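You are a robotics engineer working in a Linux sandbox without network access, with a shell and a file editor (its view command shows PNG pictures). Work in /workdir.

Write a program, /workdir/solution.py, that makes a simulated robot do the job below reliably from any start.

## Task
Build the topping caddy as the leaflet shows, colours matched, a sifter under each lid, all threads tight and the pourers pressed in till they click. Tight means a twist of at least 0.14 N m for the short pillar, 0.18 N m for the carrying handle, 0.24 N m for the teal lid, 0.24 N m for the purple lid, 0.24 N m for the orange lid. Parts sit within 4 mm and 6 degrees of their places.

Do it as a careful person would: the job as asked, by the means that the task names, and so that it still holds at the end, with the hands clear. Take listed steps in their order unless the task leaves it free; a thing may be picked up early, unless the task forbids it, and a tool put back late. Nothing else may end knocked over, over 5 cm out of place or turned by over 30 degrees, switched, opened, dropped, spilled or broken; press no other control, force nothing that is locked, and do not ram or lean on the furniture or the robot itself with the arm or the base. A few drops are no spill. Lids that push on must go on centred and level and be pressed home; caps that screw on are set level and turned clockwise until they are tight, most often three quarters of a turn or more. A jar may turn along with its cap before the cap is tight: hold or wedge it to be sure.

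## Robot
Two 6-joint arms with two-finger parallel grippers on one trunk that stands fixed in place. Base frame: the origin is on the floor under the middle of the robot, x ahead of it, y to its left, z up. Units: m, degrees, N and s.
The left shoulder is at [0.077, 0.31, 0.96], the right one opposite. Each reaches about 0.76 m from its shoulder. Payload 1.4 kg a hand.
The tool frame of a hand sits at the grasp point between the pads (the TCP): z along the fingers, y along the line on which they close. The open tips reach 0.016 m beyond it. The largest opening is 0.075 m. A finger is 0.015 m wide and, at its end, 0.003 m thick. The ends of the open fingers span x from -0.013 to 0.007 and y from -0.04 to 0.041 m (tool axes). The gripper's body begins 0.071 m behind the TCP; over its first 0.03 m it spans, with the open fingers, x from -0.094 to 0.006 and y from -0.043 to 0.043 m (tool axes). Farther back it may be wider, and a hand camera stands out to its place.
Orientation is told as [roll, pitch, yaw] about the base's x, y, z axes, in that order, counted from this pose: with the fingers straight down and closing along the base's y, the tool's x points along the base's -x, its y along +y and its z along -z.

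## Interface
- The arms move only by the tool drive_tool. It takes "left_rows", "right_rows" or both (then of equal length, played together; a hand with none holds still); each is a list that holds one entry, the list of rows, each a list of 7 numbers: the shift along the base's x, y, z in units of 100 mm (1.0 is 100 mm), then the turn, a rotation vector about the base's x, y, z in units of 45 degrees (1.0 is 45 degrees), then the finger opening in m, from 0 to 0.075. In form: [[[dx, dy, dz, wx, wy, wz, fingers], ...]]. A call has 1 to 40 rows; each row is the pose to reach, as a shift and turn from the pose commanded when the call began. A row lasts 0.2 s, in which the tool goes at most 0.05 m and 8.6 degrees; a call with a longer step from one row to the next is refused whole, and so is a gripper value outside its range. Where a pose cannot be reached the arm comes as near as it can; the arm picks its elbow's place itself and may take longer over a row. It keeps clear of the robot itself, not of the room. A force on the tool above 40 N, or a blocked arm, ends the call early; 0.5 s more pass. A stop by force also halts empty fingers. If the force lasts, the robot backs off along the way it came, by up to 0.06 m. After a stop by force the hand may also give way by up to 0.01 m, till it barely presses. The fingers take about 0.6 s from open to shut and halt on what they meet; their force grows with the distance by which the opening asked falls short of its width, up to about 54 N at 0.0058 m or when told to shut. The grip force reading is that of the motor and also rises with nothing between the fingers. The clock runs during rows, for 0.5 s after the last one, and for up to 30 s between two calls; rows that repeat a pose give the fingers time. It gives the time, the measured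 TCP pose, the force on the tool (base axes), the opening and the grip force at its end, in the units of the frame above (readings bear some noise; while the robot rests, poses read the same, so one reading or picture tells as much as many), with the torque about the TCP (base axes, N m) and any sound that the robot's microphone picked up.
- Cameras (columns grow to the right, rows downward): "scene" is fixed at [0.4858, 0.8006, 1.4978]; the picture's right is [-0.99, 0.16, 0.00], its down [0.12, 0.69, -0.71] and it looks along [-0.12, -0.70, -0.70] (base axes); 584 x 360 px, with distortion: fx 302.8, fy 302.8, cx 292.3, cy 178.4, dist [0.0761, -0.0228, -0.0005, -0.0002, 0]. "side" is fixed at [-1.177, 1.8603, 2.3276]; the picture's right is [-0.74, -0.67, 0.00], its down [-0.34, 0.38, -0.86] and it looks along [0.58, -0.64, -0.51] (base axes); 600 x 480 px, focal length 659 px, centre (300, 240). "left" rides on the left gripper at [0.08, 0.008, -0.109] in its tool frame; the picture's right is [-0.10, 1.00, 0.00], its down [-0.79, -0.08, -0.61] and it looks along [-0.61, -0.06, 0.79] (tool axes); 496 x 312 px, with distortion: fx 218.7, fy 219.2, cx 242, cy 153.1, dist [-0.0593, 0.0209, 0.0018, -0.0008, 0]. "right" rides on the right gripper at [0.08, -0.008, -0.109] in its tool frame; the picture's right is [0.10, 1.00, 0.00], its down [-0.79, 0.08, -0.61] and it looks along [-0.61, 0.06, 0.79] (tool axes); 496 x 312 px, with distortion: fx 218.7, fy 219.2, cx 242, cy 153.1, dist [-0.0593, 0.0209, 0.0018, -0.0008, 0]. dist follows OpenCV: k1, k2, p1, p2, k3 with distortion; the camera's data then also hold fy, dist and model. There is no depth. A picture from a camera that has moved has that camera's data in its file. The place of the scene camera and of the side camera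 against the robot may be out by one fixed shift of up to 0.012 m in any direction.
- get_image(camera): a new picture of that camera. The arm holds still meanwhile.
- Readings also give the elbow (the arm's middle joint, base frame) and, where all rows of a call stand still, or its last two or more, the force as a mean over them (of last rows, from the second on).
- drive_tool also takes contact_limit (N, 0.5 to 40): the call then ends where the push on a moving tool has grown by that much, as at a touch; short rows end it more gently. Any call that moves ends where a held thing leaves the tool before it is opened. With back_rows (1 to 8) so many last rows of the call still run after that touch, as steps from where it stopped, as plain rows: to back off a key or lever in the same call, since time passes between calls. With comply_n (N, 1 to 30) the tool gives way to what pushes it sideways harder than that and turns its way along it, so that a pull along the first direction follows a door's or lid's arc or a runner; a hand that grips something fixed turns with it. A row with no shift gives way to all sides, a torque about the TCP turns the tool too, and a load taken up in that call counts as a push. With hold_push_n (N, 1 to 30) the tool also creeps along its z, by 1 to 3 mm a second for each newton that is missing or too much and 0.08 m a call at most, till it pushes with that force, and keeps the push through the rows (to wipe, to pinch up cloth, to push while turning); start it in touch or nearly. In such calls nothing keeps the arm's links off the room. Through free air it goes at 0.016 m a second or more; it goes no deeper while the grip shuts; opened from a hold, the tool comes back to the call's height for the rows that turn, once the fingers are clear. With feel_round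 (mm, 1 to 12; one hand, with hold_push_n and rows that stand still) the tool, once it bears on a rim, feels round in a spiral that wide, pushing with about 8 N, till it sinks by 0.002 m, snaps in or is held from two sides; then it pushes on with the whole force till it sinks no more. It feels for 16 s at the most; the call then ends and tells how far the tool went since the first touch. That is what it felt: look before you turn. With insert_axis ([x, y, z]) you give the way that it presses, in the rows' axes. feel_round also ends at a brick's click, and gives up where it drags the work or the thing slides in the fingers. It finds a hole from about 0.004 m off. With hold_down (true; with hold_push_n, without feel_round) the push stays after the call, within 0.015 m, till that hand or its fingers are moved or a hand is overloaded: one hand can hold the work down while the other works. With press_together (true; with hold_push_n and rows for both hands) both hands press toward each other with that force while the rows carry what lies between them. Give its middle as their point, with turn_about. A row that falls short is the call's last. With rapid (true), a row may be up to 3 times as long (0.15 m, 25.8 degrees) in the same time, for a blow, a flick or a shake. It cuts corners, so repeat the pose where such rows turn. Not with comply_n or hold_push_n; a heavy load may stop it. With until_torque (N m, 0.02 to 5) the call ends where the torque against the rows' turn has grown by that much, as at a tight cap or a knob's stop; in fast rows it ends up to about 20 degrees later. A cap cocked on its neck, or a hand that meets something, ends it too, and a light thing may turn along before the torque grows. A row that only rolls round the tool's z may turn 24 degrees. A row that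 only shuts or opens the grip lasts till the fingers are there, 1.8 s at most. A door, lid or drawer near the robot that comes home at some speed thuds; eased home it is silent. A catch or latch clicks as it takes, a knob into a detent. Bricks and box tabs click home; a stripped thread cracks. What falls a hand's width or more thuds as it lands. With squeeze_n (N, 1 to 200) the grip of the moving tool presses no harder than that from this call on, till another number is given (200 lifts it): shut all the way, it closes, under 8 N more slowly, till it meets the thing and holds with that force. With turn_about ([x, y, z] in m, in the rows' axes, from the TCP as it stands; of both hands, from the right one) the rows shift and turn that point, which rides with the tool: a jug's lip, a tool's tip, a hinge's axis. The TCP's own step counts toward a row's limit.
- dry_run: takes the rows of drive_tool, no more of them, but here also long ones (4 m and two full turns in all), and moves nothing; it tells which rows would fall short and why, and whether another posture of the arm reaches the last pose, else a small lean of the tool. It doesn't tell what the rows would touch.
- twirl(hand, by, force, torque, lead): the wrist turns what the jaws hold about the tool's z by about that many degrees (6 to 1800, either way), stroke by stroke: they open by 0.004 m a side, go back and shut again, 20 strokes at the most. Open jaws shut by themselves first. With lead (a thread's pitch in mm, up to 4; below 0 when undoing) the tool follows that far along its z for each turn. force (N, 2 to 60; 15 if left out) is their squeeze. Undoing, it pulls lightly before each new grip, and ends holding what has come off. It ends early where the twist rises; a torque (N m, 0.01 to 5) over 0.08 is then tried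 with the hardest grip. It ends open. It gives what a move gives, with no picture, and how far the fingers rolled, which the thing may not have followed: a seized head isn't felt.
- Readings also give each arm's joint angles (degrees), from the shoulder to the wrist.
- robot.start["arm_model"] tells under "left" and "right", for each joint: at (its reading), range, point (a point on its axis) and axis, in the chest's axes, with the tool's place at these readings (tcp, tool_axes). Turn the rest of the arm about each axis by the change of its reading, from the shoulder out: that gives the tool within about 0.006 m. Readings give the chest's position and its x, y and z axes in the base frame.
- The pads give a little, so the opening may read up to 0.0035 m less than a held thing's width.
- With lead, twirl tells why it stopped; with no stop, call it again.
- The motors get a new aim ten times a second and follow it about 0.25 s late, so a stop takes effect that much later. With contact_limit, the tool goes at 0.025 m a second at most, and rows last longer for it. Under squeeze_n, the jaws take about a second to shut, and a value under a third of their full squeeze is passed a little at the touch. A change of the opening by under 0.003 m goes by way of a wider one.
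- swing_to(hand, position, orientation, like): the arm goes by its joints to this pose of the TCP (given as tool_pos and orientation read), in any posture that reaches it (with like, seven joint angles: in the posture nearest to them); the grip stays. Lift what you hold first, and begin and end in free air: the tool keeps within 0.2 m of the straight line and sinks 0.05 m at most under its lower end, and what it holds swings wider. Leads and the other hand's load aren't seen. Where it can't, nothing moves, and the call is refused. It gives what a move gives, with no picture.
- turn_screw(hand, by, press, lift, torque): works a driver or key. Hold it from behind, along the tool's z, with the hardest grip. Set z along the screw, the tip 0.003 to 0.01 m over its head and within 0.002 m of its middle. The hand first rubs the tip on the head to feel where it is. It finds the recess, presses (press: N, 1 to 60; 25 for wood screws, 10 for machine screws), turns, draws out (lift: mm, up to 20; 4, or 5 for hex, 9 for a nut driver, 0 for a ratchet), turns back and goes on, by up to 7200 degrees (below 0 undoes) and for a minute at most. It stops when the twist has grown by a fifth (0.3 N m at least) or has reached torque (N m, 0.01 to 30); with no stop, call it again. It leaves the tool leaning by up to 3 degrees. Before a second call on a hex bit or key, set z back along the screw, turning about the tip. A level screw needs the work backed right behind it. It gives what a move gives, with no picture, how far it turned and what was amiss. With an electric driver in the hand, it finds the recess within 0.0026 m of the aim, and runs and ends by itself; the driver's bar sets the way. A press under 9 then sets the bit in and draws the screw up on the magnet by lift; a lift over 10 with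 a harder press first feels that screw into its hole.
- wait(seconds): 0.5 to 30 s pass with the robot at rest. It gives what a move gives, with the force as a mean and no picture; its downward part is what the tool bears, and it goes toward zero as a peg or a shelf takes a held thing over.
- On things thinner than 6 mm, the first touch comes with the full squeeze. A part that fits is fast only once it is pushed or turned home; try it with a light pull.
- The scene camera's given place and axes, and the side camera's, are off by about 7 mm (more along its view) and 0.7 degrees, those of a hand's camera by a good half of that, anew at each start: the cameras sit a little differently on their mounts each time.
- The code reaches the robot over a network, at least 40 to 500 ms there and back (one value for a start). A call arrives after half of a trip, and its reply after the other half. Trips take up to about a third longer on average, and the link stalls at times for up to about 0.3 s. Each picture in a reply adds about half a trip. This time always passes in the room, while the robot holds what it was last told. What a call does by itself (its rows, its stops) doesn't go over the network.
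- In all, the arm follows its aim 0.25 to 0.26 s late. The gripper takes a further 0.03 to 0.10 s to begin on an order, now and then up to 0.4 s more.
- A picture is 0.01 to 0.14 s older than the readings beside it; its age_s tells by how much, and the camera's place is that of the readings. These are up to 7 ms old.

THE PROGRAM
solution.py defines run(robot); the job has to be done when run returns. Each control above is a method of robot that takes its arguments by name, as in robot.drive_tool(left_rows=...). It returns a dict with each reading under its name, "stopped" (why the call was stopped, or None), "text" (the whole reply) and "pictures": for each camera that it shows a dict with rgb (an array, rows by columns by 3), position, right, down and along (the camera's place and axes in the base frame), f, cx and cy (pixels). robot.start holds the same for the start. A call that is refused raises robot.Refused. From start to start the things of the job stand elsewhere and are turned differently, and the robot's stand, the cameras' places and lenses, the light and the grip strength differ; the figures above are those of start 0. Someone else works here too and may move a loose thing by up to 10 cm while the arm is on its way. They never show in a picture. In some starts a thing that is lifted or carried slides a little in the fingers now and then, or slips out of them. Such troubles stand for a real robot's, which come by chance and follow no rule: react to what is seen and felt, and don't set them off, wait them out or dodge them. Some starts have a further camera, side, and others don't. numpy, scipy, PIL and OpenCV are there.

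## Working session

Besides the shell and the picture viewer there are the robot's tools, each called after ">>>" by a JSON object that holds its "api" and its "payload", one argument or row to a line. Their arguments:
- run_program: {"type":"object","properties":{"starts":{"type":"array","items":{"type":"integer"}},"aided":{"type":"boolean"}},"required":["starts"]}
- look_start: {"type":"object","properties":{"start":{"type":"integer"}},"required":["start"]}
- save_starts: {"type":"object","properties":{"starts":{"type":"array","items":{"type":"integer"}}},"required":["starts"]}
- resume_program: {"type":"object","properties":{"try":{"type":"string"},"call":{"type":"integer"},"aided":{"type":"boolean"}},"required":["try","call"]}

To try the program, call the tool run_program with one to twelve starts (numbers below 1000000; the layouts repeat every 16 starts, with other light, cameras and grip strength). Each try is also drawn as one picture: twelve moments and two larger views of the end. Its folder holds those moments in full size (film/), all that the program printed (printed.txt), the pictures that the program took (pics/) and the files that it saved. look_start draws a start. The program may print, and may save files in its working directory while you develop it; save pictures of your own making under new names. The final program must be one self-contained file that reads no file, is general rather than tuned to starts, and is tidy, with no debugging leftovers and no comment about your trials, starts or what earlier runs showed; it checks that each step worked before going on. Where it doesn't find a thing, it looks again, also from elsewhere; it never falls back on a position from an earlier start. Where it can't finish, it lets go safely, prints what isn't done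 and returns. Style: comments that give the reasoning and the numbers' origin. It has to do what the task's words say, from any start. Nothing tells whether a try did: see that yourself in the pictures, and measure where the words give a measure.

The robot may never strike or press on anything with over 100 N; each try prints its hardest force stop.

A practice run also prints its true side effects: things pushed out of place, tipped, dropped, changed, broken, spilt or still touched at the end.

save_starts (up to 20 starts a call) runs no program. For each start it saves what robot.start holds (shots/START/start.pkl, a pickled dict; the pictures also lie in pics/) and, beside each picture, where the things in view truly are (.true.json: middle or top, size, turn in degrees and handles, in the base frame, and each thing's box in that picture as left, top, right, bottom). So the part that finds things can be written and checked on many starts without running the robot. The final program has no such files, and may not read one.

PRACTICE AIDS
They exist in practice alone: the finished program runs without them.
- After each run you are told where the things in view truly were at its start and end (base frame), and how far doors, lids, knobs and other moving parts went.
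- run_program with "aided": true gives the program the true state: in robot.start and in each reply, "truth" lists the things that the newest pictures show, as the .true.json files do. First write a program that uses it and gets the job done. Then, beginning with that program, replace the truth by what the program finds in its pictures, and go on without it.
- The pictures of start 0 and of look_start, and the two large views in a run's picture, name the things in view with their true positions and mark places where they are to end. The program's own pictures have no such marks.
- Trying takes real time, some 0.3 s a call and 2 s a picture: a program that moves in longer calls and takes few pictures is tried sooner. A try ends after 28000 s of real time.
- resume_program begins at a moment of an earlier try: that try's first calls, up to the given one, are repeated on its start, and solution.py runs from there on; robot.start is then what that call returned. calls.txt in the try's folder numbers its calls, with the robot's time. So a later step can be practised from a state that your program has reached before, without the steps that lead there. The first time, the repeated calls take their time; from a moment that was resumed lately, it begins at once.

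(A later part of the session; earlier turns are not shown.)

```bash
cd /workdir; cat src/h_skills.py
```

```text
# -------------------------------------------------------------------- skills

# A part is pinched `height` above its foot, with the point of the pads that lies `depth` beyond the TCP.
# The fingers creep in a little as they bed down, and by more where the pillar turns a flat to them.
Grip = namedtuple('Grip', 'height depth width creep', defaults=[1.1 * MM])
GRIPS, LOW_GRIPS = ({kind: [Grip(*np.array(g) * MM) for g in grips] for kind, grips in table.items()} for table in (
    {'base': [(43.3, 7, 24.5, 4), (189.3, 2, 31.4)], 'pillar': [(19, 7, 24.5, 4)], 'plate': [(17, 8, 30, 2)],
     'handle': [(117, 2, 31.4)], 'cruet': [(82, 0, 46), (127, 6, 23.2)], 'pourer': [(24, 8, 25.2)],
     'shaker': [(68, 0, 46)], 'sifter': [(17.5, 9, 42)], 'lid': [(14, 6, 51.6)], 'closed shaker': [(86, 6, 51.6)]},
    # These only serve to lay a toppled part elsewhere.
    {'handle': [(32, 0, 20.4), (65, 0, 19)], 'cruet': [(18, 0, 45.2), (50, 0, 45.8)],
     'shaker': [(18, 0, 45.4), (43, 0, 45.8)], 'closed shaker': [(18, 0, 45.4), (43, 0, 45.8)]}))
SHALLOW = 10 * MM       # the depth for a lying part: so near their ends, the fingers can be rolled and stay off the bench
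WEIGHTS = {'base': 4.7, 'pillar': 0.3, 'plate': 1.5, 'handle': 0.4, 'cruet': 1, 'pourer': 0.1, 'shaker': 0.7,
           'sifter': 0.1, 'lid': 0.1, 'closed shaker': 0.9}     # N, from how far the arm sags under them
LEANS, TURNS = np.arange(0, 86, 7.5) * DEG, np.arange(-120, 121, 7.5) * DEG
SIDE_LEANS = np.r_[-120:-29:7.5, 30:143:7.5] * DEG      # counted from a lying part's axis
EASY = 0.5              # a plan with this score keeps some 6 mm and 5 degrees to spare
STANDOFF = 45 * MM      # from here the hand's camera sees a part just beyond the fingertips
LIFT, HOVER = 30 * MM, 15 * MM      # a part is raised by this much, and brought this high over its entry
# A thread's drag grows over its last 30 degrees, to about 0.12 N m over the asked twist; then comes a hard stop.
SPARE_TWIST = 0.1       # over the asked twist: the reading holds 0.04 N m of friction and 0.03 of noise
STOP_TWIST = 0.23       # and this much over it is only read at the stop
LONGEST_THREAD = 2600 * DEG     # 4 mm at a pitch of 1 mm, a turn to find its start, and half as much again
TOUCH = 1.5             # N: enough to keep a part down on its seat, too little to shift the base
HOLD_DOWN = 8.0         # N: pressed on the bench like this, the base stays put until a thread is at its stop
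STEP = 7 * MM           # a part is let down by so much at a time; if it meets a rim, that makes 2 to 4 N
# Where a part that stays on a rim is tried next, in units of its seat's play. These leave no gap for the hole to hide in.
PECKS = np.array([r * rot(Z * 2 * np.pi * k / n) @ X for r, n in ((1.2, 6), (2.3, 9)) for k in range(n)])
PLAY = 14 * MM          # the fingers open this much wider than a part
# Where on the bench the cameras look for parts.
STATIONS = {'left': [(0.50, 0.06), (0.39, 0.20), (0.39, 0.32), (0.40, 0.45), (0.58, 0.38)],
            'right': [(0.50, 0.06), (0.39, -0.10), (0.38, -0.22), (0.39, -0.33), (0.55, -0.26), (0.67, -0.12), (0.67, -0.28)]}
SIGHTS = np.array([(0, 58), (30, 48), (-30, 62), (50, 40), (-50, 40)]) * DEG     # heading and elevation, round by round

Hold = namedtuple('Hold', 'arm grip lean heading')


def hold_pose(hold, foot, turn=0.0):
    """The tool pose in which a hand holds an upright part whose foot is at that point."""
    T = hand_pose(foot + Z * hold.grip.height, hold.heading + turn, hold.lean)
    return shifted(T, -hold.grip.depth * T[:3, 2])


def hold_on(hold, T):
    """The same for a part at the pose T, which may lean or lie: the hand is tipped along with it."""
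    return tipped(T) @ hold_pose(hold, np.zeros(3))


def backed_off(T, way=STANDOFF):
    """T drawn back halfway between straight up and along the fingers."""
    return shifted(T, way * unit(Z - T[:3, 2]))


def opening(grip):
    return min(grip.width + PLAY, OPEN)


def grips_for(shape, here, goal):
    """The grips for taking a part from the pose `here` to `goal`, each with the leans that it allows."""
    if tilt_of(here) < LYING:
        return [(grip, LEANS) for grip in GRIPS[shape.kind]]
    body, found = np.vstack([hull.skin for hull in PALM_HULLS + CAMERA_HULLS]), []
    for grip in GRIPS[shape.kind] + LOW_GRIPS.get(shape.kind, []) * int(tilt_of(goal) > LYING):
        grip = grip._replace(depth=SHALLOW)
        gaps = [shape.distance(apply(hold_pose(Hold(None, grip, lean, 0), np.zeros(3)), body)).min() for lean in SIDE_LEANS]
        found.append((grip, SIDE_LEANS[np.array(gaps) > 6 * MM]))
    return found


def strokes(comfort):
    """For each of TURNS, how far the hand can go on clockwise from there."""
    runs = np.zeros(len(TURNS))
    for i in range(1, len(TURNS)):
        runs[i] = (runs[i - 1] + TURNS[i] - TURNS[i - 1]) * (min(comfort[i - 1], comfort[i]) > 0.3)
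    return runs


class Seat(namedtuple('Seat', 'parent at rest entry play slack torque axes', defaults=(0, 0, 0, np.eye(3)))):
    """Where a part's foot belongs on its parent. It comes to lie `rest` above that before it is screwed or pressed
    home, and counts as there within `slack`. At `entry` the two are just clear of each other; it goes in from
    `play` to the side."""

    def frame(self):
        return self.parent.world() if self.parent else pose()

    def world(self, above=0.0):
        return self.frame() @ pose(self.at + Z * above, self.axes)

    def offset(self, part):
        return apply(inverse(self.frame()), part.world()[:3, 3]) - self.at


def spot_at(T):
    """A seat on the bench or in the rack. There a part is let down until it touches."""
    return Seat(None, T[:3, 3], -SLIDE - STEP, LIFT - HOVER, axes=T[:3, :3])


class Worker(Mover):
    """Picks parts up and brings them to their seats."""

    def glance(self, arm, point, *wishes, **more):
        """Looks at a point, if the camera can get there."""
        with suppress(NoWay):
            return self.look_at(arm, point, *wishes, **more)
        return {}

    def nearer_arm(self, point):
        return self.left if point[1] > 0.03 else self.right

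    def survey(self, wanted):
        """Looks over the bench until each of the `wanted` parts has been seen from two places. A part that got
        lost is looked for first where it was."""
        def missing():
            return [p for p in wanted if not p.known]

        for rounds, (turn, elevation) in enumerate(SIGHTS):
            for part in missing():
                part.fallen |= rounds > 1
            lost = {arm: [p.middle()[:2] for p in missing() if p.sightings and self.nearer_arm(p.middle()) is arm] for arm in self.arms}
            for arm, places, far in [(arm, lost[arm], 0.33) for arm in self.arms] + [(arm, STATIONS[arm.side], 0.28) for arm in self.arms]:
                for x, y in places:
                    if missing():
                        self.glance(arm, (x, y, TABLE + 0.03), far, turn, elevation)
                self.confirm(arm, turn)
            unsure = [p.name for p in wanted if not p.known or p.sightings < 2]
            if not unsure:
                return
        raise Trouble('not found: ' + ', '.join(unsure))

    def confirm(self, arm, turn):
        """Takes a closer look at the parts on this arm's side that have been seen only once."""
        for part in self.parts:
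            if part.known and part.sightings < 2 and self.nearer_arm(part.middle()) is arm:
                if not self.glance(arm, part.middle(), 0.2 + part.shape.size / 2, turn + 15 * DEG, ignore=[part]).get(part):
                    part.known = False
        self.park(arm)

    def comfort(self, arm, paths, width, ignore, support):
        """For paths (n, steps, 4, 4): 1 where all along there is room to spare, down to 0 where there is none."""
        q = arm.solve(paths)
        score = np.minimum(arm.room(q).min(1) / (10 * DEG), 1)
        for step in range(paths.shape[1]):
            ok = score > 0
            if ok.any():
                score[ok] = np.minimum(score[ok], self.clearance(arm, q[ok, step], width, ignore, support) / (12 * MM))
        return score

    def holds_at(self, arm, grip, part, T, rise, support, leans=LEANS):
        """The comfort of each hold (lean, turn) on a part at the pose T that is to rise or sink by `rise`."""
        poses = np.array([[hold_on(Hold(arm, grip, lean, heading), T) for heading in arm.bearing(T[:3, 3]) + TURNS] for lean in leans])
        score = np.ones(poses.shape[:2])
        if tilt_of(T) > LYING:      # the lower fingertip has to get in between the part and the bench
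            tips = np.vstack([(FINGER_HULLS[0].corners + Y * opening(grip) / 2) * [1, side, 1] for side in (1, -1)])
            lowest = (poses[..., 2, :3] @ tips.T).min(-1) + poses[..., 2, 3]
            score = ramp(lowest, TABLE + 1.5 * MM, TABLE + 7 * MM) * (np.abs(poses[..., 2, 1]) < np.sin(35 * DEG))
        if (fit := score > 0).any():
            paths = np.array([[S, shifted(S, Z * rise), backed_off(S, STANDOFF / 2), backed_off(S)] for S in poses[fit]])
            score[fit] = np.minimum(score[fit], self.comfort(arm, paths, opening(grip), self.family(part) + [self.other(arm)], support))
        return score - (score > 0) * 0.03 * (TURNS / (60 * DEG)) ** 2

    def merit(self, hold, part, comfort):
        """The hand's own camera judges a fit best at a middling lean. What has failed before counts less."""
        failures = sum(h.arm is hold.arm and abs(h.lean - hold.lean) < 10 * DEG for h in part.tried)
        return comfort * max(1 - 0.2 * ((hold.lean - 33 * DEG) / (40 * DEG)) ** 2, 0.3) * 0.6 ** failures

    def plan(self, part, seat):
        """The best holds, for taking a part and for setting it on its seat, and their score. Both have the same lean."""
        best, here, goal = (0, None, None), part.world(), seat.world()
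        rise = max(part.seat.entry + HOVER - part.seat.offset(part)[2], 0) if part.seat else LIFT
        for arm, (grip, leans) in product(self.arms, grips_for(part.shape, here, goal)):
            first, last = (arm.bearing(T[:3, 3]) + TURNS for T in (here, goal))
            take = self.holds_at(arm, grip, part, here, rise, part.parent or self.rack, leans)
            if part is self.pillar and tilt_of(here) < LYING:
                take[:, np.abs(wrap(first - yaw_of(here), PILLAR.symmetry)) > 8 * DEG] = 0
            leans, take = leans[take.max(1) > 0], take[take.max(1) > 0]
            if not len(leans):
                continue
            give = self.holds_at(arm, grip, part, goal, seat.entry + HOVER, seat.parent or self.rack, leans)
            for i, lean in enumerate(leans):
                pairs = np.minimum(take[i][:, None], give[i])
                if part is self.plate:      # it has to arrive with its holes over the pockets
                    pairs[np.abs(wrap(last - first[:, None] + yaw_of(here) - yaw_of(goal), np.pi)) > 4 * DEG] = 0
                if seat.torque:             # the thread should catch in the first stroke
                    pairs = pairs * np.minimum(strokes(give[i]) / (90 * DEG), 1) ** 0.5
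                a, b = np.unravel_index(pairs.argmax(), pairs.shape)
                hold = Hold(arm, grip, lean, first[a])
                score = self.merit(hold, part, pairs[a, b])
                if score > best[0]:
                    best = score, hold, hold._replace(heading=last[b])
        return best

    def fingers(self, arm, width, **options):
        """Opens or shuts the fingers without moving the arm."""
        return self.send(arm, [arm.command], width, **options)

    def grasp(self, hold, part):
        """Shuts the hand on a part, which the pads centre and square up between them."""
        arm, grip = hold.arm, hold.grip
        self.fingers(arm, 0.0)
        if not -5 * MM < arm.width - grip.width < 2 * MM:
            raise Trouble(f'the fingers closed to {arm.width / MM:.0f} mm on the {part.name}')

    def take_over(self, hold, part):
        """From now on the part rides with the hand, its axis midway between the pads."""
        arm, grip = hold.arm, hold.grip
        part.hand_over(arm, np.r_[0.4 * MM, 3 * MM, 0.4 * MM, 2 * DEG, 0.5 * DEG, 2 * DEG])
        axis = part.local[:3, 2]
        J = np.zeros((2, len(self.belief.cov)))
        J[:, part.slot] = lever(axis * grip.height)[1], lever(axis)[1] - np.eye(6)[1]
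        self.belief.observe(J, -np.array([apply(part.local, Z * grip.height)[1], axis[1]]), [0.25 * MM, 0.3 * DEG])
        arm.held, arm.in_hand, arm.pinch, arm.slid = part, part.local, arm.width - grip.creep, False
        arm.load = sum(WEIGHTS[p.shape.kind] for p in self.family(part))

    def check_held(self, arm, eye=None):
        """Looks at the held part, and again with more doubt if it is not as it was."""
        for scale in (1, 6):
            arm.allow_slip(scale)
            if self.look(eye or arm, [arm.held])[arm.held] is not False:
                break

    def approach(self, hold, part):
        """Brings the open hand to a part, makes sure by sight that it is still there, and shuts the fingers on it."""
        arm = hold.arm
        self.note('plan', part, hold)  # DEV
        part.tried.append(hold)
        self.park(self.other(arm))
        planned = hold_on(hold, part.world())
        self.travel(arm, backed_off(planned), opening(hold.grip))
        self.seen.clear()
        for doubt in (0, 6):
            self.belief.loosen(part.bottom().slot, spread(doubt, 0, 0, doubt))
            self.look(arm, self.family(part))
            if self.shows(part.bottom()):
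                break
        else:
            part.known = part.parent is not None
            raise Trouble(f'the {part.name} is not where it was')
        T = hold_on(hold, part.world())
        if (np.abs(difference(T, planned)) > np.repeat([30 * MM, 30 * DEG], 3)).any():
            raise Trouble(f'the {part.name} needs another hold')
        self.close_in(hold, part, T)

    def close_in(self, hold, part, T):
        self.glide(hold.arm, backed_off(T, 25 * MM))
        self.glide(hold.arm, T, 0.04)
        self.settle(hold.arm, T, 1.6 * MM)
        self.grasp(hold, part)

    def pick(self, hold, part):
        arm = hold.arm
        self.approach(hold, part)
        arm.origin = hold, part.world()
        self.take_over(hold, part)
        if part.seat:
            self.lift_out(hold, part, part.seat)
        else:
            self.glide(arm, shifted(arm.world(), Z * LIFT), 0.04)

    def tool_for(self, hold, part, seat, above):
        """The tool pose that puts the held part so high above a seat, turned about its axis to suit the hold's heading."""
        place = seat.world(above)
        T = place @ inverse(part.local)
        turn = wrap(hold.heading - heading_of(inverse(tipped(place)) @ T))
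        if part in (self.base, self.plate):     # these have to face the way that is asked
            turn -= wrap(turn, part.shape.symmetry)
        return turned(T, place[:3, 3], place[:3, 2] * turn)
< truncated lines 270-317 >
...       """Pushes lightly that way while the hand spirals 3 mm out from T and back, so that a part on a rim finds its hole."""
        t = np.linspace(0, 1, 38)[1:, None]
        spiral = 3 * MM * np.minimum(t / 0.8, (1 - t) / 0.2) * (X * np.cos(8 * np.pi * t) + Y * np.sin(8 * np.pi * t))
        self.drive(arm, arm.solve([shifted(T, v) for v in spiral]), wrench=np.r_[way * TOUCH, 0, 0, 0])

    def lower(self, hold, part, seat):
        """Lets the part down to its seat. If it stays on a rim it is stirred there, then lifted a little and tried
        at points round about. True if it got all the way."""
        arm, aim, rim, pecks = hold.arm, seat, np.inf, []
        while (height := self.sink(hold, part, aim)) > seat.rest + seat.slack:
            if height < rim - 5 * MM:
                if rim < np.inf:        # it has got past an earlier rim, so it is on the seat's axis
                    self.belief.observe(part.relative_jacobian(seat.parent)[:2], (seat.world(height) - part.world())[:2, 3],
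                                        [seat.play / 2] * 2)
                self.belief.loosen(part.slot, spread(1.5, 1.5, 0, 0))
                aim, rim, pecks = seat, height, list(PECKS * seat.play)
                self.stir(arm, self.tool_for(hold, part, seat, rim - 1.5 * MM), -Z)
            elif pecks:
                last, aim = aim, seat._replace(at=seat.at + pecks.pop(0))
                hop = [self.tool_for(hold, part, s, rim + 3 * MM) for s in (last, last, aim, aim)]
                self.drive(arm, arm.solve(hop), wrench=np.zeros(6))
            else:
                return False
        return True

    def lift_out(self, hold, part, seat):
        """Straightens the part up over its seat and draws it out in steps, so that a jam cannot lift the caddy.
        A shaker's foot may catch under the plate; it is stirred free."""
        height, snags = self.guide(hold, part, seat, seat.offset(part)[2]), 0
        while height < seat.entry + 3 * MM:
            before, height = height, self.guide(hold, part, seat, height + 12 * MM)
            if height > before + 3 * MM:
                continue
            self.note('snag', hold.arm, part, seat, height)  # DEV
            if (snags := snags + 1) > 3:
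                self.sink(hold, part, seat)
                self.take_as_seated(part, seat, 2)
                hold.arm.held = None
                raise Trouble(f'the {part.name} is jammed')
            self.stir(hold.arm, self.tool_for(hold, part, seat, height + 1.5 * MM), Z)
            height = seat.offset(part)[2]
        self.glide(hold.arm, self.tool_for(hold, part, seat, seat.entry + HOVER), 0.03)

    def insert(self, hold, part, seat):
        """Carries the held part to its seat and lets it down there. If it stays on a rim, it is lifted and aimed anew."""
        self.travel(hold.arm, self.tool_for(hold, part, seat, seat.entry + HOVER))
        for attempt in range(3):
            self.line_up(hold, part, seat, attempt > 0)
            if self.lower(hold, part, seat):
                return self.set_in(hold.arm, seat)
            self.lift_out(hold, part, seat)
            self.belief.loosen(part.slot, spread(1, 1, 1, 1))
            self.belief.loosen(seat.parent.slot, spread(1, 0.1, 0.1, 0.3))
        raise Trouble(f'the {part.name} does not go in')

    def set_in(self, arm, seat):
        """The held part has got down to its seat, which from here on tells where it is."""
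        part, across = arm.held, seat.play / MM / 3
        self.belief.observe(part.relative_jacobian(seat.parent)[:3], seat.world(seat.rest)[:3, 3] - part.world()[:3, 3],
                            spread(2 * across, 2, 0, 0)[:3])
        self.take_as_seated(part, seat, across)
        arm.held = None

    def take_as_seated(self, part, seat, across):
        """Puts a part on its seat in the belief. It sinks by `rest` as it is fastened, and turns if it has a thread."""
        yaw = yaw_of(inverse(seat.world()) @ part.world())
        part.put(seat.parent, upright(seat.at + Z * seat.rest / 2, yaw), spread(across, 0.3 + seat.rest / MM / 4, 0.4, 15 if seat.torque else 2))
        part.seat = seat

    def relax(self, arm):
        """Stops pushing and bearing, so that the arm will not spring off when the fingers open."""
        arm.load = 0.0
        self.glide(arm, arm.world(), wrench=np.zeros(6))

    def open_hand(self, hold):
        self.relax(hold.arm)
        self.fingers(hold.arm, opening(hold.grip))
        self.seen.clear()

    def wind(self, arm, axis, angle, speed, wrench, lead_in=0, **options):
        """Turns the hand about the upright through the point `axis`, at `speed` (rad/s), after `lead_in` rows at rest."""
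        n = int(abs(angle) / (speed * ROW)) + 1
        poses = [turned(arm.world(), axis, Z * angle * t) for t in np.r_[[0] * lead_in, np.arange(1, n + 1) / n, 1, 1]]
        return self.drive(arm, arm.solve(poses), wrench=wrench, **options)

    def stroke(self, hold, part):
        """The hold from which the hand can turn the seated part farthest, and the heading at which it ends."""
        arm, foot = hold.arm, part.world()[:3, 3]
        comfort = self.holds_at(arm, hold.grip, part, pose(foot), 0, part.parent)
        runs = np.minimum([strokes(row) for row in comfort], 135 * DEG)
        i, k = np.unravel_index(np.argmax(runs - 0.5 * np.abs(LEANS - hold.lean)[:, None] - 0.05 * np.abs(TURNS - runs / 2)), runs.shape)
        if not runs[i, k]:
            raise Trouble(f'there is no room to turn the {part.name}')
        start = arm.bearing(foot) + TURNS[k]
        return hold._replace(lean=LEANS[i], heading=start), start - runs[i, k]

    def feel(self, hold, part):
        """The soft arm gives way to a seated part until the pads are centred on it, which tells where its axis is."""
        arm, up = hold.arm, part.world()[:3, 2] * hold.grip.height
        across, way = arm.world()[:3, 1], part.world()[:3, 3] + up - arm.world()[:3, 3]
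        self.belief.loosen((part.parent if part.shape.kind == 'lid' else self.base).slot, spread(0.5, 0, 0, 0.2))
        J = across @ (lever(up) @ part.relative_jacobian(arm))[:3]
        self.belief.observe(J[None], np.array([-way @ across]), [0.5 * MM])
        self.note('feel', way @ across)  # DEV

    def regrip(self, hold, part):
        """Takes a new hold on a seated part. Where the straight way there is tight or tilts the fingers, it goes round."""
        arm, T = hold.arm, hold_pose(hold, part.world()[:3, 3])
        self.open_hand(hold)
        way = between(arm.world(), T, np.linspace(0, 1, 19))
        comfort = self.comfort(arm, way[:, None], opening(hold.grip), self.family(part) + [self.other(arm)], part.parent)
        if np.abs(way[:, 2, 1]).max() > 4 * DEG or comfort.min() < min(0.25, *comfort[[0, -1]] - 0.08):
            self.note('round', arm, part, np.abs(way[:, 2, 1]).max() / DEG, comfort)  # DEV
            self.glide(arm, backed_off(arm.world()))
            self.travel(arm, backed_off(T))
            self.close_in(hold, part, T)
        else:
            self.glide(arm, T, 0.09)
            self.grasp(hold, part)
        self.feel(hold, part)

    def tighten(self, arm, part, end):
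        """Turns on in short steps till the thread is at its stop. False if it still runs or the stroke ends."""
        twist, firm, begun, push = 0.0, 0, heading_of(arm.world()), 0 if part.carrier() else HOLD_DOWN
        while wrap(heading_of(arm.world()) - end) > 0 and wrap(begun - heading_of(arm.world())) < 60 * DEG:
            step = (5 if twist < part.seat.torque + SPARE_TWIST else 3.5) * DEG
            reply = self.wind(arm, part.world()[:3, 3], -step, 20 * DEG, np.r_[0, 0, -push, 0, 0, -max(twist, 0)])
            twist = reply[arm.side + '_ft_torque'][2]
            self.note('twist', arm, part, twist)  # DEV
            firm += twist > part.seat.torque + SPARE_TWIST
            if twist > part.seat.torque + STOP_TWIST or firm > 4:
                return True
        return False

    def first_stroke(self, hold, part):
        """The heading up to which the hand can turn a seated part as it holds it now."""
        arm, foot = hold.arm, part.world()[:3, 3]
        comfort = self.holds_at(arm, hold.grip, part, pose(foot), 0, part.parent)[np.argmin(np.abs(LEANS - hold.lean))]
        return hold.heading - strokes(comfort)[np.argmin(np.abs(TURNS + arm.bearing(foot) - hold.heading))]

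    def screw(self, hold, part, end, next_stroke):
        """Turns a part clockwise, stroke by stroke, until it is tight. The first stroke ends at the heading `end`."""
        arm, run, push = hold.arm, 0.0, 0 if part.carrier() else TOUCH
        while run < LONGEST_THREAD:
            run += max(wrap(heading_of(arm.world()) - end), 45 * DEG)
            while wrap(heading_of(arm.world()) - end) > 8 * DEG:
                reply = self.wind(arm, part.world()[:3, 3], wrap(end - heading_of(arm.world())), 35 * DEG,
                                  np.r_[0, 0, -push, 0, 0, 0], until_torque=0.2)
                self.note('stroke', arm, part)  # DEV
                self.feel(hold, part)
                if not reply['stopped']:
                    break
                if self.tighten(arm, part, end):
                    self.fasten(arm, part)
                    return hold
            hold, end = next_stroke
            self.regrip(hold, part)
        raise Trouble(f'the {part.name} does not get tight')

    def fasten(self, arm, part):
        """The part is home now, and the pillar has turned to where the pads hold it best."""
        part.put(part.parent, upright(part.seat.at, heading_of(arm.world()) - yaw_of(part.parent.world())), spread(0.3, 0.3, 0.3, 4))
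        part.fast = True

    def leave(self, hold, part):
        """Lets go of a part, draws back and looks at it."""
        self.open_hand(hold)
        self.belief.loosen(part.bottom().slot, spread(1, 0, 0, 0.5))
        self.glide(hold.arm, backed_off(hold.arm.world()))
        self.look(hold.arm, self.family(part))

    def set_down(self, hold, part, spot):
        """Lets the held part down on the bench or in the rack till it touches. The fingers stay shut."""
        arm = hold.arm
        self.travel(arm, self.tool_for(hold, part, spot, LIFT))
        self.check_held(arm)
        self.settle(arm, self.tool_for(hold, part, spot, 20 * MM))
        height = self.sink(hold, part, spot)
        arm.held, part.seat = None, None
        if arm.slid or abs(height) > 8 * MM:    # there is no telling whether it will stand
            return self.lose(part)
        self.belief.observe(part.jacobian()[2:3], np.array([-height]), [2 * MM])
        if tilt_of(T := part.world()) > LYING:      # it may roll a little
            return part.hand_over(None, spread(4, 1.5, 3, 3))
        part.hand_over(None, spread(1.4, 0, 0, 2))
        self.belief.replace(part.slot, np.eye(len(self.belief.cov))[part.slot] * np.c_[[1, 1, 0, 0, 0, 1]], spread(0, 0.3, 0.2, 0))
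        part.local = upright(np.r_[T[:2, 3], spot.at[2]], yaw_of(T))

    def carry(self, part, take, give, spot):
        """Moves a part to another spot on the bench."""
        self.pick(take, part)
        self.set_down(give, part, spot)
        self.leave(give, part)
        if not self.shows(part):
            raise Trouble(f'the {part.name} is not where it was put')
        part.tried.pop()

    def free_spots(self, part, R=np.eye(3)):
        """Places on the bench with room for a part that has the axes R, well apart from each other, the best first."""
        shape, half = part.shape, R[:, 2] * part.shape.height / 2
        middle = TABLE + (half[2] if R[2, 2] > 0.5 else shape.radius)
        places = np.array([(x, y, middle) for x in np.arange(0.35, 0.6, 0.02) for y in np.arange(-0.36, 0.4, 0.02)])
        gaps = np.min([p.gaps(places + k * half) for p in self.things() if p.bottom() is not part for k in (-1, 0, 1)], 0)
        # The arms reach best near the middle of the bench's edge.
        order, found = np.argsort((np.abs(places[:, 1]) + places[:, 0]) / 4 - np.minimum(gaps, 0.08)), []
        for place in places[order[gaps[order] > shape.radius + 10 * MM]]:
            if all(length(place - other) > 60 * MM for other in found):
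                found.append(place)
        return [spot_at(pose(place - half, R)) for place in found]

    def stage(self, part, seat, score):
        """Moves a part to a free spot, if from there it can be taken to its seat clearly better than with that score."""
        here, least, best, spots = part.local, 1.5 * score, None, self.free_spots(part)[:16]
        if tilt_of(here) > LYING:       # it may first have to be laid where, and how, a hand can stand it up
            spots += [spot for yaw in np.arange(0, 360, 45) * DEG for spot in self.free_spots(part, tilted(yaw))[:5]]
        for spot in spots:
            part.local = spot.world()
            onward = self.plan(part, seat)[0]
            part.local = here
            if onward > least:
                there, *holds = self.plan(part, spot)
                if there > least:
                    least, best = min(there, onward), (*holds, spot)
            if best and least > EASY:
                break
        if best:
            self.carry(part, *best)
        return bool(best)

    def put_back(self, arm):
        """Returns the held part to where it came from or, failing that, to a free spot."""
        part, (hold, T) = arm.held, arm.origin
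        if part.seat and not arm.slid:
            with suppress(Trouble):
                self.insert(hold, part, part.seat)
        if not arm.held:
            return
        home = spot_at(T)
        if arm.room(arm.solve(self.tool_for(hold, part, home, 0))) < 0:       # then the picture of it has misled
            part.put(arm, arm.in_hand, spread(2, 2, 3, 3))
        spots = sorted(self.free_spots(part)[:12], key=lambda spot: length(spot.offset(part)))
        choices = [(hold._replace(heading=arm.bearing(spot.at)), spot) for spot in spots]
        if not part.seat:
            # A part that has slid may topple, so it is not taken back among the others, nor to a narrow hole in the rack.
            risky = length(home.offset(part)[:2]) > 30 * MM or self.rack.known and self.rack.gaps(home.at[None])[0] <= 0
            choices.insert(len(choices) if arm.slid and risky else 0, (hold, home))
        for hold, spot in choices:
            with suppress(NoWay):
                return self.set_down(hold, part, spot)
        raise Trouble(f'there is nowhere to put the {part.name} down')

    def let_go(self, arm):
        """Frees a hand, whatever it was doing."""
        if arm.held:
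            self.put_back(arm)
        gripping = arm.aim == 0
        if gripping or self.clearance(arm, arm.posture()[None])[0] < MARGIN:
            self.relax(arm)
            if gripping:
                self.fingers(arm, min(arm.width + PLAY, OPEN))
            with suppress(NoWay):
                self.glide(arm, backed_off(arm.world()), 0.04)
```

```bash
cd /workdir; cat src/i_job.py
```

```text
# ----------------------------------------------------------------------- job

# Where the base is moved to (x, y, turn). There both arms reach every pocket, with room to turn the lids.
WORK_PLACE = np.array([0.43, -0.03, -103 * DEG])
LID_PUSH = np.array([4.0, 9.0])     # N along the fingers and down: then a shaker stays put while its thread runs
LID_RUN = 680 * DEG     # how far a lid turns before it is snug
FOOT_GRIP = Grip(*np.array([14, 6, 45.4, 3]) * MM)      # so low on a shaker, one hand leaves the other room at the lid
# The hand at the lid turns through this much. Its heading stays 120 to 240 degrees from that of the hand
# at the foot, which keeps the two 12 mm apart.
LAST_STROKE = 50 * DEG
FACINGS = np.array([170, 190, 205, 220, 240]) * DEG
TRIES = 6               # at each step
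Meeting = namedtuple('Meeting', 'foot heading facing')
# `seat` gives the part's seat when the time has come; `on_the_way` is done while it is in the air, `finish` once it
# lies there. A step without a seat only checks that the part still sits right.
Step = namedtuple('Step', 'part seat finish on_the_way', defaults=(None, None, None))


def seat_mm(parent, at, rest, entry, play, slack=2.2, torque=0.0):
    return Seat(parent, np.array(at) * MM, *np.array([rest, entry, play, slack]) * MM, torque)


class Job(Worker):
    """The leaflet's steps, in its order."""

    def __init__(self, robot):
        super().__init__(robot)
        self.finished = set()       # the numbers of the steps that are done

    def pocket(self, colour):
        """A jar is aimed midway between its pocket and the plate's hole over it."""
        pocket = np.r_[POCKETS[colour], POCKET_FLOOR] * MM
        holes = apply(self.plate.local, np.c_[HOLES, np.zeros(len(HOLES))])[:, :2]
        hole = holes[np.linalg.norm(holes - pocket[:2], axis=1).argmin()]
        return seat_mm(self.base, np.r_[(pocket[:2] + hole) / 2, pocket[2]] / MM, 0, 43, 2.8, 3.5)

    def steps(self):
        """Heights are in mm, from the parts' models; the twists are those that the task asks for."""
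        def on(*seat, **more):
            return lambda: seat_mm(*seat, **more)

        def pocket(colour):
            return lambda: self.pocket(colour)

        # The middle jar of a row goes in first, while there is room on both sides of it.
        oils, spices = ('red', 'green', 'yellow'), ('purple', 'orange', 'teal')
        yield Step(self.pillar, on(self.base, (0, 0, 24.3), 4, 10, 1.2, torque=0.14), self.screw_in)
        yield Step(self.plate, on(self.base, (0, 0, 50.3), 0, 31, 1.6, 3))
        yield Step(self.handle, on(self.plate, (0, 0, 22), 4, 9, 1.2, torque=0.18), self.screw_in)
        for c in oils:
            yield Step(self.cruets[c], pocket(c))
        for c in oils:
            yield Step(self.pourers[c], on(self.cruets[c], (0, 0, 120.6), 9, 14, 2), self.press)
        for c in spices:
            yield Step(self.shakers[c], pocket(c))
        for c, sifter in zip(spices, self.sifters):
            yield Step(sifter, on(self.shakers[c], (0, 0, 79.4), 0, 8, 1.6, 4.5))
        # A shaker spins in its pocket long before its lid is tight, and there is no room there for a second hand.
        # So the lid is run down in place, and the shaker is lifted out for the last twist and put back.
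        for c, sifter in zip(spices, self.sifters):
            yield Step(sifter)
            yield Step(self.lids[c], on(self.shakers[c], (0, 0, 80), 3.5, 18, 1.6, torque=0.24), self.run_down)
            yield Step(self.shakers[c], pocket(c), on_the_way=self.tighten_aloft)
        for jar in (*self.shakers.values(), *self.cruets.values()):
            yield Step(jar)

    def pending(self):
        return [(number, step) for number, step in enumerate(self.steps()) if number not in self.finished]

    def reopen(self, part):
        """The last step that seated this part has to be done again, and so have the checks after it."""
        for number, step in list(enumerate(self.steps()))[::-1]:
            if step.part is part and number in self.finished:
                self.finished.remove(number)
                if step.seat:
                    break

    def work_place(self, gain):
        """The pose for the base that is nearest to WORK_PLACE and clear of all else, or its present one unless
        a move would gain that much."""
        others = np.vstack([apply(p.world(), p.shape.skin) for p in self.things() if p.bottom() is not self.base])
        others = np.unique(np.round(others[:, :2] / (4 * MM)), axis=0) * 4 * MM @ [1, 1j]
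        now = np.r_[self.base.world()[:2, 3], WORK_PLACE[2] + wrap(yaw_of(self.base.world()) - WORK_PLACE[2])]
        places = np.array([now, *(WORK_PLACE + np.array(list(product(range(-3, 9), range(-4, 11), range(-5, 10)))) * [10 * MM, 10 * MM, 4 * DEG])])
        gaps = []
        for x, y, turn in places:
            local = (others - complex(x, y)) * np.exp(-1j * turn)
            gaps.append(np.hypot(*np.maximum(np.abs([local.real, local.imag]) - BOARD[0, :, None] * MM, 0)).min())
        cost = (((places - WORK_PLACE) / [25 * MM, 35 * MM, 12 * DEG]) ** 2).sum(1) + (np.maximum(22 * MM - np.array(gaps), 0) / (9 * MM)) ** 2
        cost[1:] += np.where(np.array(gaps[1:]) > 8 * MM, gain, np.inf)
        x, y, turn = places[np.argmin(cost)]
        return upright((x, y, TABLE), turn)

    def move_base(self):
        """Carries the base to the work place while it has a knob, the tight pillar or handle, and nothing loose on it.
        Dragged, the base would unscrew."""
        base, by_handle = self.base, self.handle.fast
        knob, count, gain = (self.handle, 4, 2.5) if by_handle else (self.pillar, 2, 0.7)
        if not knob.fast or len(self.family(base)) > count:
            return
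        here, goal = base.world(), self.work_place(gain)
        turn = wrap(yaw_of(goal) - yaw_of(here))
        if length(goal[:2, 3] - here[:2, 3]) < MM and abs(turn) < DEG:
            return
        grip, best = GRIPS['base'][by_handle], (0, None)
        for arm in self.arms:
            holds = [Hold(arm, grip, lean, yaw_of(knob.world()) + a)
                     for lean in LEANS[2:7] for a in np.arange(0, 359 * DEG, knob.shape.symmetry or 20 * DEG)]
            ends = [[hold_pose(h, here[:3, 3]), hold_pose(h, goal[:3, 3], turn)] for h in holds]
            paths = np.array([[S for T in poses for S in (T, backed_off(T))] for poses in ends])
            for hold, score in zip(holds, self.comfort(arm, paths, opening(grip), [base, knob, self.other(arm)], None)):
                score = self.merit(hold, base, score - 0.05 * abs(wrap(hold.heading - arm.bearing(goal[:3, 3]))))
                if score > best[0]:
                    best = score, hold
        if hold := best[1]:
            self.carry(base, hold, hold._replace(heading=hold.heading + turn), spot_at(goal))

    def screw_in(self, hold, part):
        part.parent.fast = True     # what is under a thread is not to be taken up again
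        self.feel(hold, part)
        hold = self.screw(hold, part, self.first_stroke(hold, part), self.stroke(hold, part))
        # At the stop the base may turn along, and the plate may be dragged round a little.
        self.belief.loosen(self.base.slot, spread(1, 0, 0, 6 if part is self.pillar else 2))
        self.belief.loosen(self.plate.slot, spread(0.3, 0, 0, 2))
        return hold

    def press(self, hold, pourer):
        """Presses a pourer in, harder and harder (N) till it has snapped, and once more."""
        arm = hold.arm
        for push in (3, 6, 9, 12):
            snapped = self.snaps
            self.drive(arm, arm.solve([arm.world()] * 3), wrench=np.r_[0, 0, -push, 0, 0, 0])
            self.note('press', arm, pourer, pourer.seat, push)  # DEV
            if snapped and push > 3:
                self.fasten(arm, pourer)
                return hold
        raise Trouble(f'the {pourer.name} does not snap in')

    def run_down(self, hold, lid):
        """Runs a lid down its thread while the shaker stands in its pocket."""
        shaker = lid.parent
        self.parts = [p for p in self.parts if p is lid or p.parent is not shaker]      # the sifter is out of sight now
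        self.feel(hold, lid)
        arm, end, next_stroke, run = hold.arm, self.first_stroke(hold, lid), self.stroke(hold, lid), 0.0
        for _ in range(30):
            begun = heading_of(arm.world())
            if wrap(begun - end) > 8 * DEG:
                ahead = rot(Z * (begun + wrap(end - begun) / 2)) @ X
                self.wind(arm, lid.world()[:3, 3], wrap(end - begun), 35 * DEG, np.r_[LID_PUSH @ [ahead, -Z], 0, 0, 0], 2)
                self.note('stroke', arm, lid)  # DEV
                run += wrap(begun - heading_of(arm.world()))
            if run > LID_RUN:
                break
            hold, end = next_stroke
            self.regrip(hold, lid)
        lid.put(shaker, pose(lid.seat.at), spread(0.3, 0.5, 0.3, 15))
        self.parts.remove(lid)      # from now on the two are seen, and taken, as one
        shaker.shape = closed_shaker_shape(lid.shape.material)
        return hold

    def meeting(self, hold, shaker):
        """Where the shaker can hang by its lid for the other hand to take it by the foot. That is as low as may be
        and, if there is room, right over its pocket: from anywhere else a fall would send it rolling off the bench."""
        arm, helper, pocket = hold.arm, self.other(hold.arm), shaker.seat.world()[:3, 3]
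        places = [pocket[:2], *product((0.33, 0.36, 0.39), (-0.08, -0.04, 0, 0.04, 0.08))]
        options = [Meeting(np.r_[place, TABLE + z], -helper.sign * heading * DEG, facing) for place, z, heading, facing in product(
            places, np.arange(0.16, 0.26, 0.015), (120, 105, 90, 75, 60), FACINGS)]
        ignore = self.family(shaker) + self.arms
        low = [hold_pose(Hold(helper, FOOT_GRIP, np.pi / 2, m.heading), m.foot) for m in options]
        score = self.comfort(helper, np.array([[T, shifted(T, -STANDOFF * T[:3, 2])] for T in low]), opening(FOOT_GRIP), ignore, None)
        high = [[hold_pose(hold._replace(heading=m.heading + m.facing - a), m.foot) for a in (0, LAST_STROKE)] for m in options]
        score = np.minimum(score, self.comfort(arm, np.array(high), opening(hold.grip), ignore, None))
        for p in self.things():
            if p not in ignore:
                gaps = p.shape.distance(apply(inverse(p.world()), np.array([m.foot for m in options]))) - shaker.shape.radius
                score = np.minimum(score, gaps / MARGIN)
        costs = [m.foot[2] - TABLE + 0.45 * (length((m.foot - pocket)[:2]) > 0) + 0.2 * abs(m.facing - np.pi - LAST_STROKE / 2)
                 for m in options]
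        best = np.argmax(np.where(score > 0, score - costs, -np.inf))
        self.note('meeting', score[best], options[best])  # DEV
        if score[best] <= 0:
            raise Trouble(f'there is no room for both hands on the {shaker.name}')
        return options[best]

    def tighten_aloft(self, whole, shaker):
        """One hand has lifted the shaker by its lid; the other holds its foot against the last twist."""
        arm, helper, lid = whole.arm, self.other(whole.arm), self.lids[shaker.shape.material]
        if lid.fast:
            return
        meeting = self.meeting(whole, shaker)
        top = Hold(arm, whole.grip._replace(height=whole.grip.height - lid.seat.at[2]), whole.lean, meeting.heading + meeting.facing)
        low, end = Hold(helper, FOOT_GRIP, np.pi / 2, meeting.heading), top.heading - LAST_STROKE
        self.travel(arm, self.tool_for(top, shaker, spot_at(pose(meeting.foot)), 0))
        T = hold_pose(low, shaker.world()[:3, 3])
        self.travel(helper, shifted(T, -STANDOFF * T[:3, 2]), opening(FOOT_GRIP))
        self.check_held(arm, helper)
        try:
            T = hold_pose(low, shaker.world()[:3, 3])
            self.glide(helper, T, 0.04)
            self.settle(helper, T)
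            self.fingers(helper, 0.0)
            if helper.width < FOOT_GRIP.width / 2:
                self.lid_came_off(top, lid)
            self.take_over(low, shaker)
            arm.held, arm.load, helper.origin = None, 0.0, (low, arm.origin[1])
            self.screw(top, lid, end, (top, end))
        finally:
            if helper.held:
                self.glide(arm, arm.world(), wrench=np.zeros(6))
                self.grasp(top, lid)
                self.take_over(whole, shaker)
                helper.held = None
            self.open_hand(low)
            self.glide(helper, shifted(helper.world(), -STANDOFF * helper.world()[:3, 2]))
        self.check_held(arm, helper)
        self.park(helper)

    def lid_came_off(self, hold, lid):
        """The hand has only the lid, and the shaker still stands in its pocket."""
        arm, shaker = hold.arm, lid.parent
        lid.hand_over(arm, spread(0.3, 0.3, 0.3, 0))
        self.parts.append(lid)
        shaker.shape = shaker_shape(lid.shape.material)
        shaker.put(self.base, pose(shaker.seat.at), spread(1, 0.3, 0.4, 15))
        arm.held, arm.in_hand, arm.origin = lid, lid.local, (arm.origin[0]._replace(grip=hold.grip), lid.seat.world())
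        self.reopen(lid)
        raise Trouble(f'the {shaker.name} does not hang from its lid')

    def seek_on_seat(self, part):
        """Looks for a part on its seat with growing doubt, and from several sides. True if it shows."""
        for doubt, turn in (((0, 0, 0, 0), 0), ((2, 3, 2, 5), 40), ((0, 0, 0, 0), -40), ((4, 6, 10, 5), 0)):
            if not self.shows(part):
                self.belief.loosen(part.slot, spread(*doubt))
                self.glance(self.nearer_arm(part.middle()), part.middle(), 0.2 + part.shape.size / 2, turn * DEG, ignore=self.family(part))
        return self.shows(part)

    def fault(self, part):
        """Tells what is amiss, if anything, with a part that should sit on its seat. Its step is then open again."""
        if not self.seek_on_seat(part) and part.misses:
            self.lose(part)
            self.reopen(part)
            return f'the {part.name} is not on its seat'
        # The task allows 4 mm and 6 degrees. The jars only pass the plate if it is turned by under 2 degrees.
        askew = part is self.plate and abs(wrap(yaw_of(part.local), np.pi)) > 1.5 * DEG
        if askew or length(part.seat.offset(part)) > 4 * MM or tilt_of(part.local) > 5 * DEG:
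            self.reopen(part)
            return f'the {part.name} does not sit right'
        return None

    def fit(self, step):
        """Brings a part to its seat and fastens it, or does what is left of that. Gives the hold that is still on it."""
        self.move_base()
        part, seat = step.part, step.seat()
        score, take, hold = self.plan(part, seat)
        self.note('score', part, score)  # DEV
        if score < 0.9 * EASY and not part.seat and self.stage(part, seat, score):
            score, take, hold = self.plan(part, seat)
            self.note('score', part, score)  # DEV
        if not score:
            raise Trouble(f'neither arm can get at the {part.name}')
        if part.seat and step.finish and tilt_of(part.world()) < LEANING:
            self.approach(hold, part)
        else:
            self.pick(take, part)
            if step.on_the_way:
                step.on_the_way(hold, part)
            self.insert(hold, part, seat)
        self.checkpoint('in', hold)  # DEV
        return step.finish(hold, part) if step.finish else hold

    def do(self, number, step):
        """Does a step and checks its outcome by sight. What is fastened has been checked by feel or by ear as well."""
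        if step.seat:
            hold = self.fit(step)
            self.finished.add(number)
            self.snaps = 0
            self.leave(hold, step.part)
        if step.finish and not self.shows(self.base):
            raise Trouble('the caddy is not where it was')
        if not step.finish and (fault := self.fault(step.part)):
            raise Trouble(fault)
        self.finished.add(number)
        step.part.tried, step.part.fallen = [], False

    def free_hands(self):
        for arm in sorted(self.arms, key=lambda a: a.held is not None):
            self.let_go(arm)
            with suppress(NoWay):
                self.park(arm)

    def find_caddy(self):
        base = self.base
        for doubt, turn in ((3, 0), (8, 30 * DEG), (20, -30 * DEG)):
            self.belief.loosen(base.slot, spread(doubt, 0, 0, 2 + doubt / 3))
            seen = self.glance(self.nearer_arm(base.middle()), base.middle(), 0.33, turn, ignore=self.family(base))
            if seen.get(base) or seen.get(self.plate) and self.plate.seat:
                return
        base.known = False
        self.survey([base])

    def recover(self, step):
        """Frees the hands, makes sure of the caddy and of the part at hand, and finds whatever is lost."""
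        part = step.part
        self.free_hands()
        self.seen.clear()
        below, fallen = part.local, step.seat and not part.known
        if fallen:      # perhaps onto its seat
            self.take_as_seated(part, step.seat(), 1.5)
            part.known, part.sightings = True, 1
        self.find_caddy()
        if fallen:
            if self.seek_on_seat(part):
                part.sightings = 2
            else:
                self.lose(part)
                part.local = below
        elif part.known and not part.parent:
            self.belief.loosen(part.slot, spread(4, 0, 0, 4))
            part.sightings = 1
        for other in self.family(self.base):
            if other.seat and not other.fast and other.bottom() is self.base and (other.misses or other is part):
                self.fault(other)
        self.survey(self.parts)

    def build(self):
        """Works through the steps. Where one goes wrong, the scene is looked over and the work is taken up again."""
        troubles, shaken = Counter(), False
        self.survey(self.parts)
        self.checkpoint('survey')  # DEV
        while self.pending():
            number, step = self.pending()[0]
            try:
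                if shaken:
                    self.recover(step)
                    number, step = self.pending()[0]
                self.do(number, step)
                self.note('done', step)  # DEV
                shaken = False
            except (Trouble, np.linalg.LinAlgError) as trouble:
                troubles[number] += 1
                if troubles[number] == TRIES:
                    raise Trouble(trouble) from None
                print(f'{trouble}; trying again')
                self.note('trouble', trouble)  # DEV
                shaken = True

    def checkpoint(self, *what):  # DEV
        pass  # DEV


def run(robot):
    job = Job(robot)
    try:
        job.build()
        print('the caddy is built')
    except Trouble as trouble:
        print(f'giving up: {trouble}')
        print('not done or not checked:', ', '.join(dict.fromkeys(step.part.name for _, step in job.pending())))
    for _ in range(3):
        try:
            return job.free_hands()
        except Trouble as trouble:
            print(f'could not get the hands clear: {trouble}')
```

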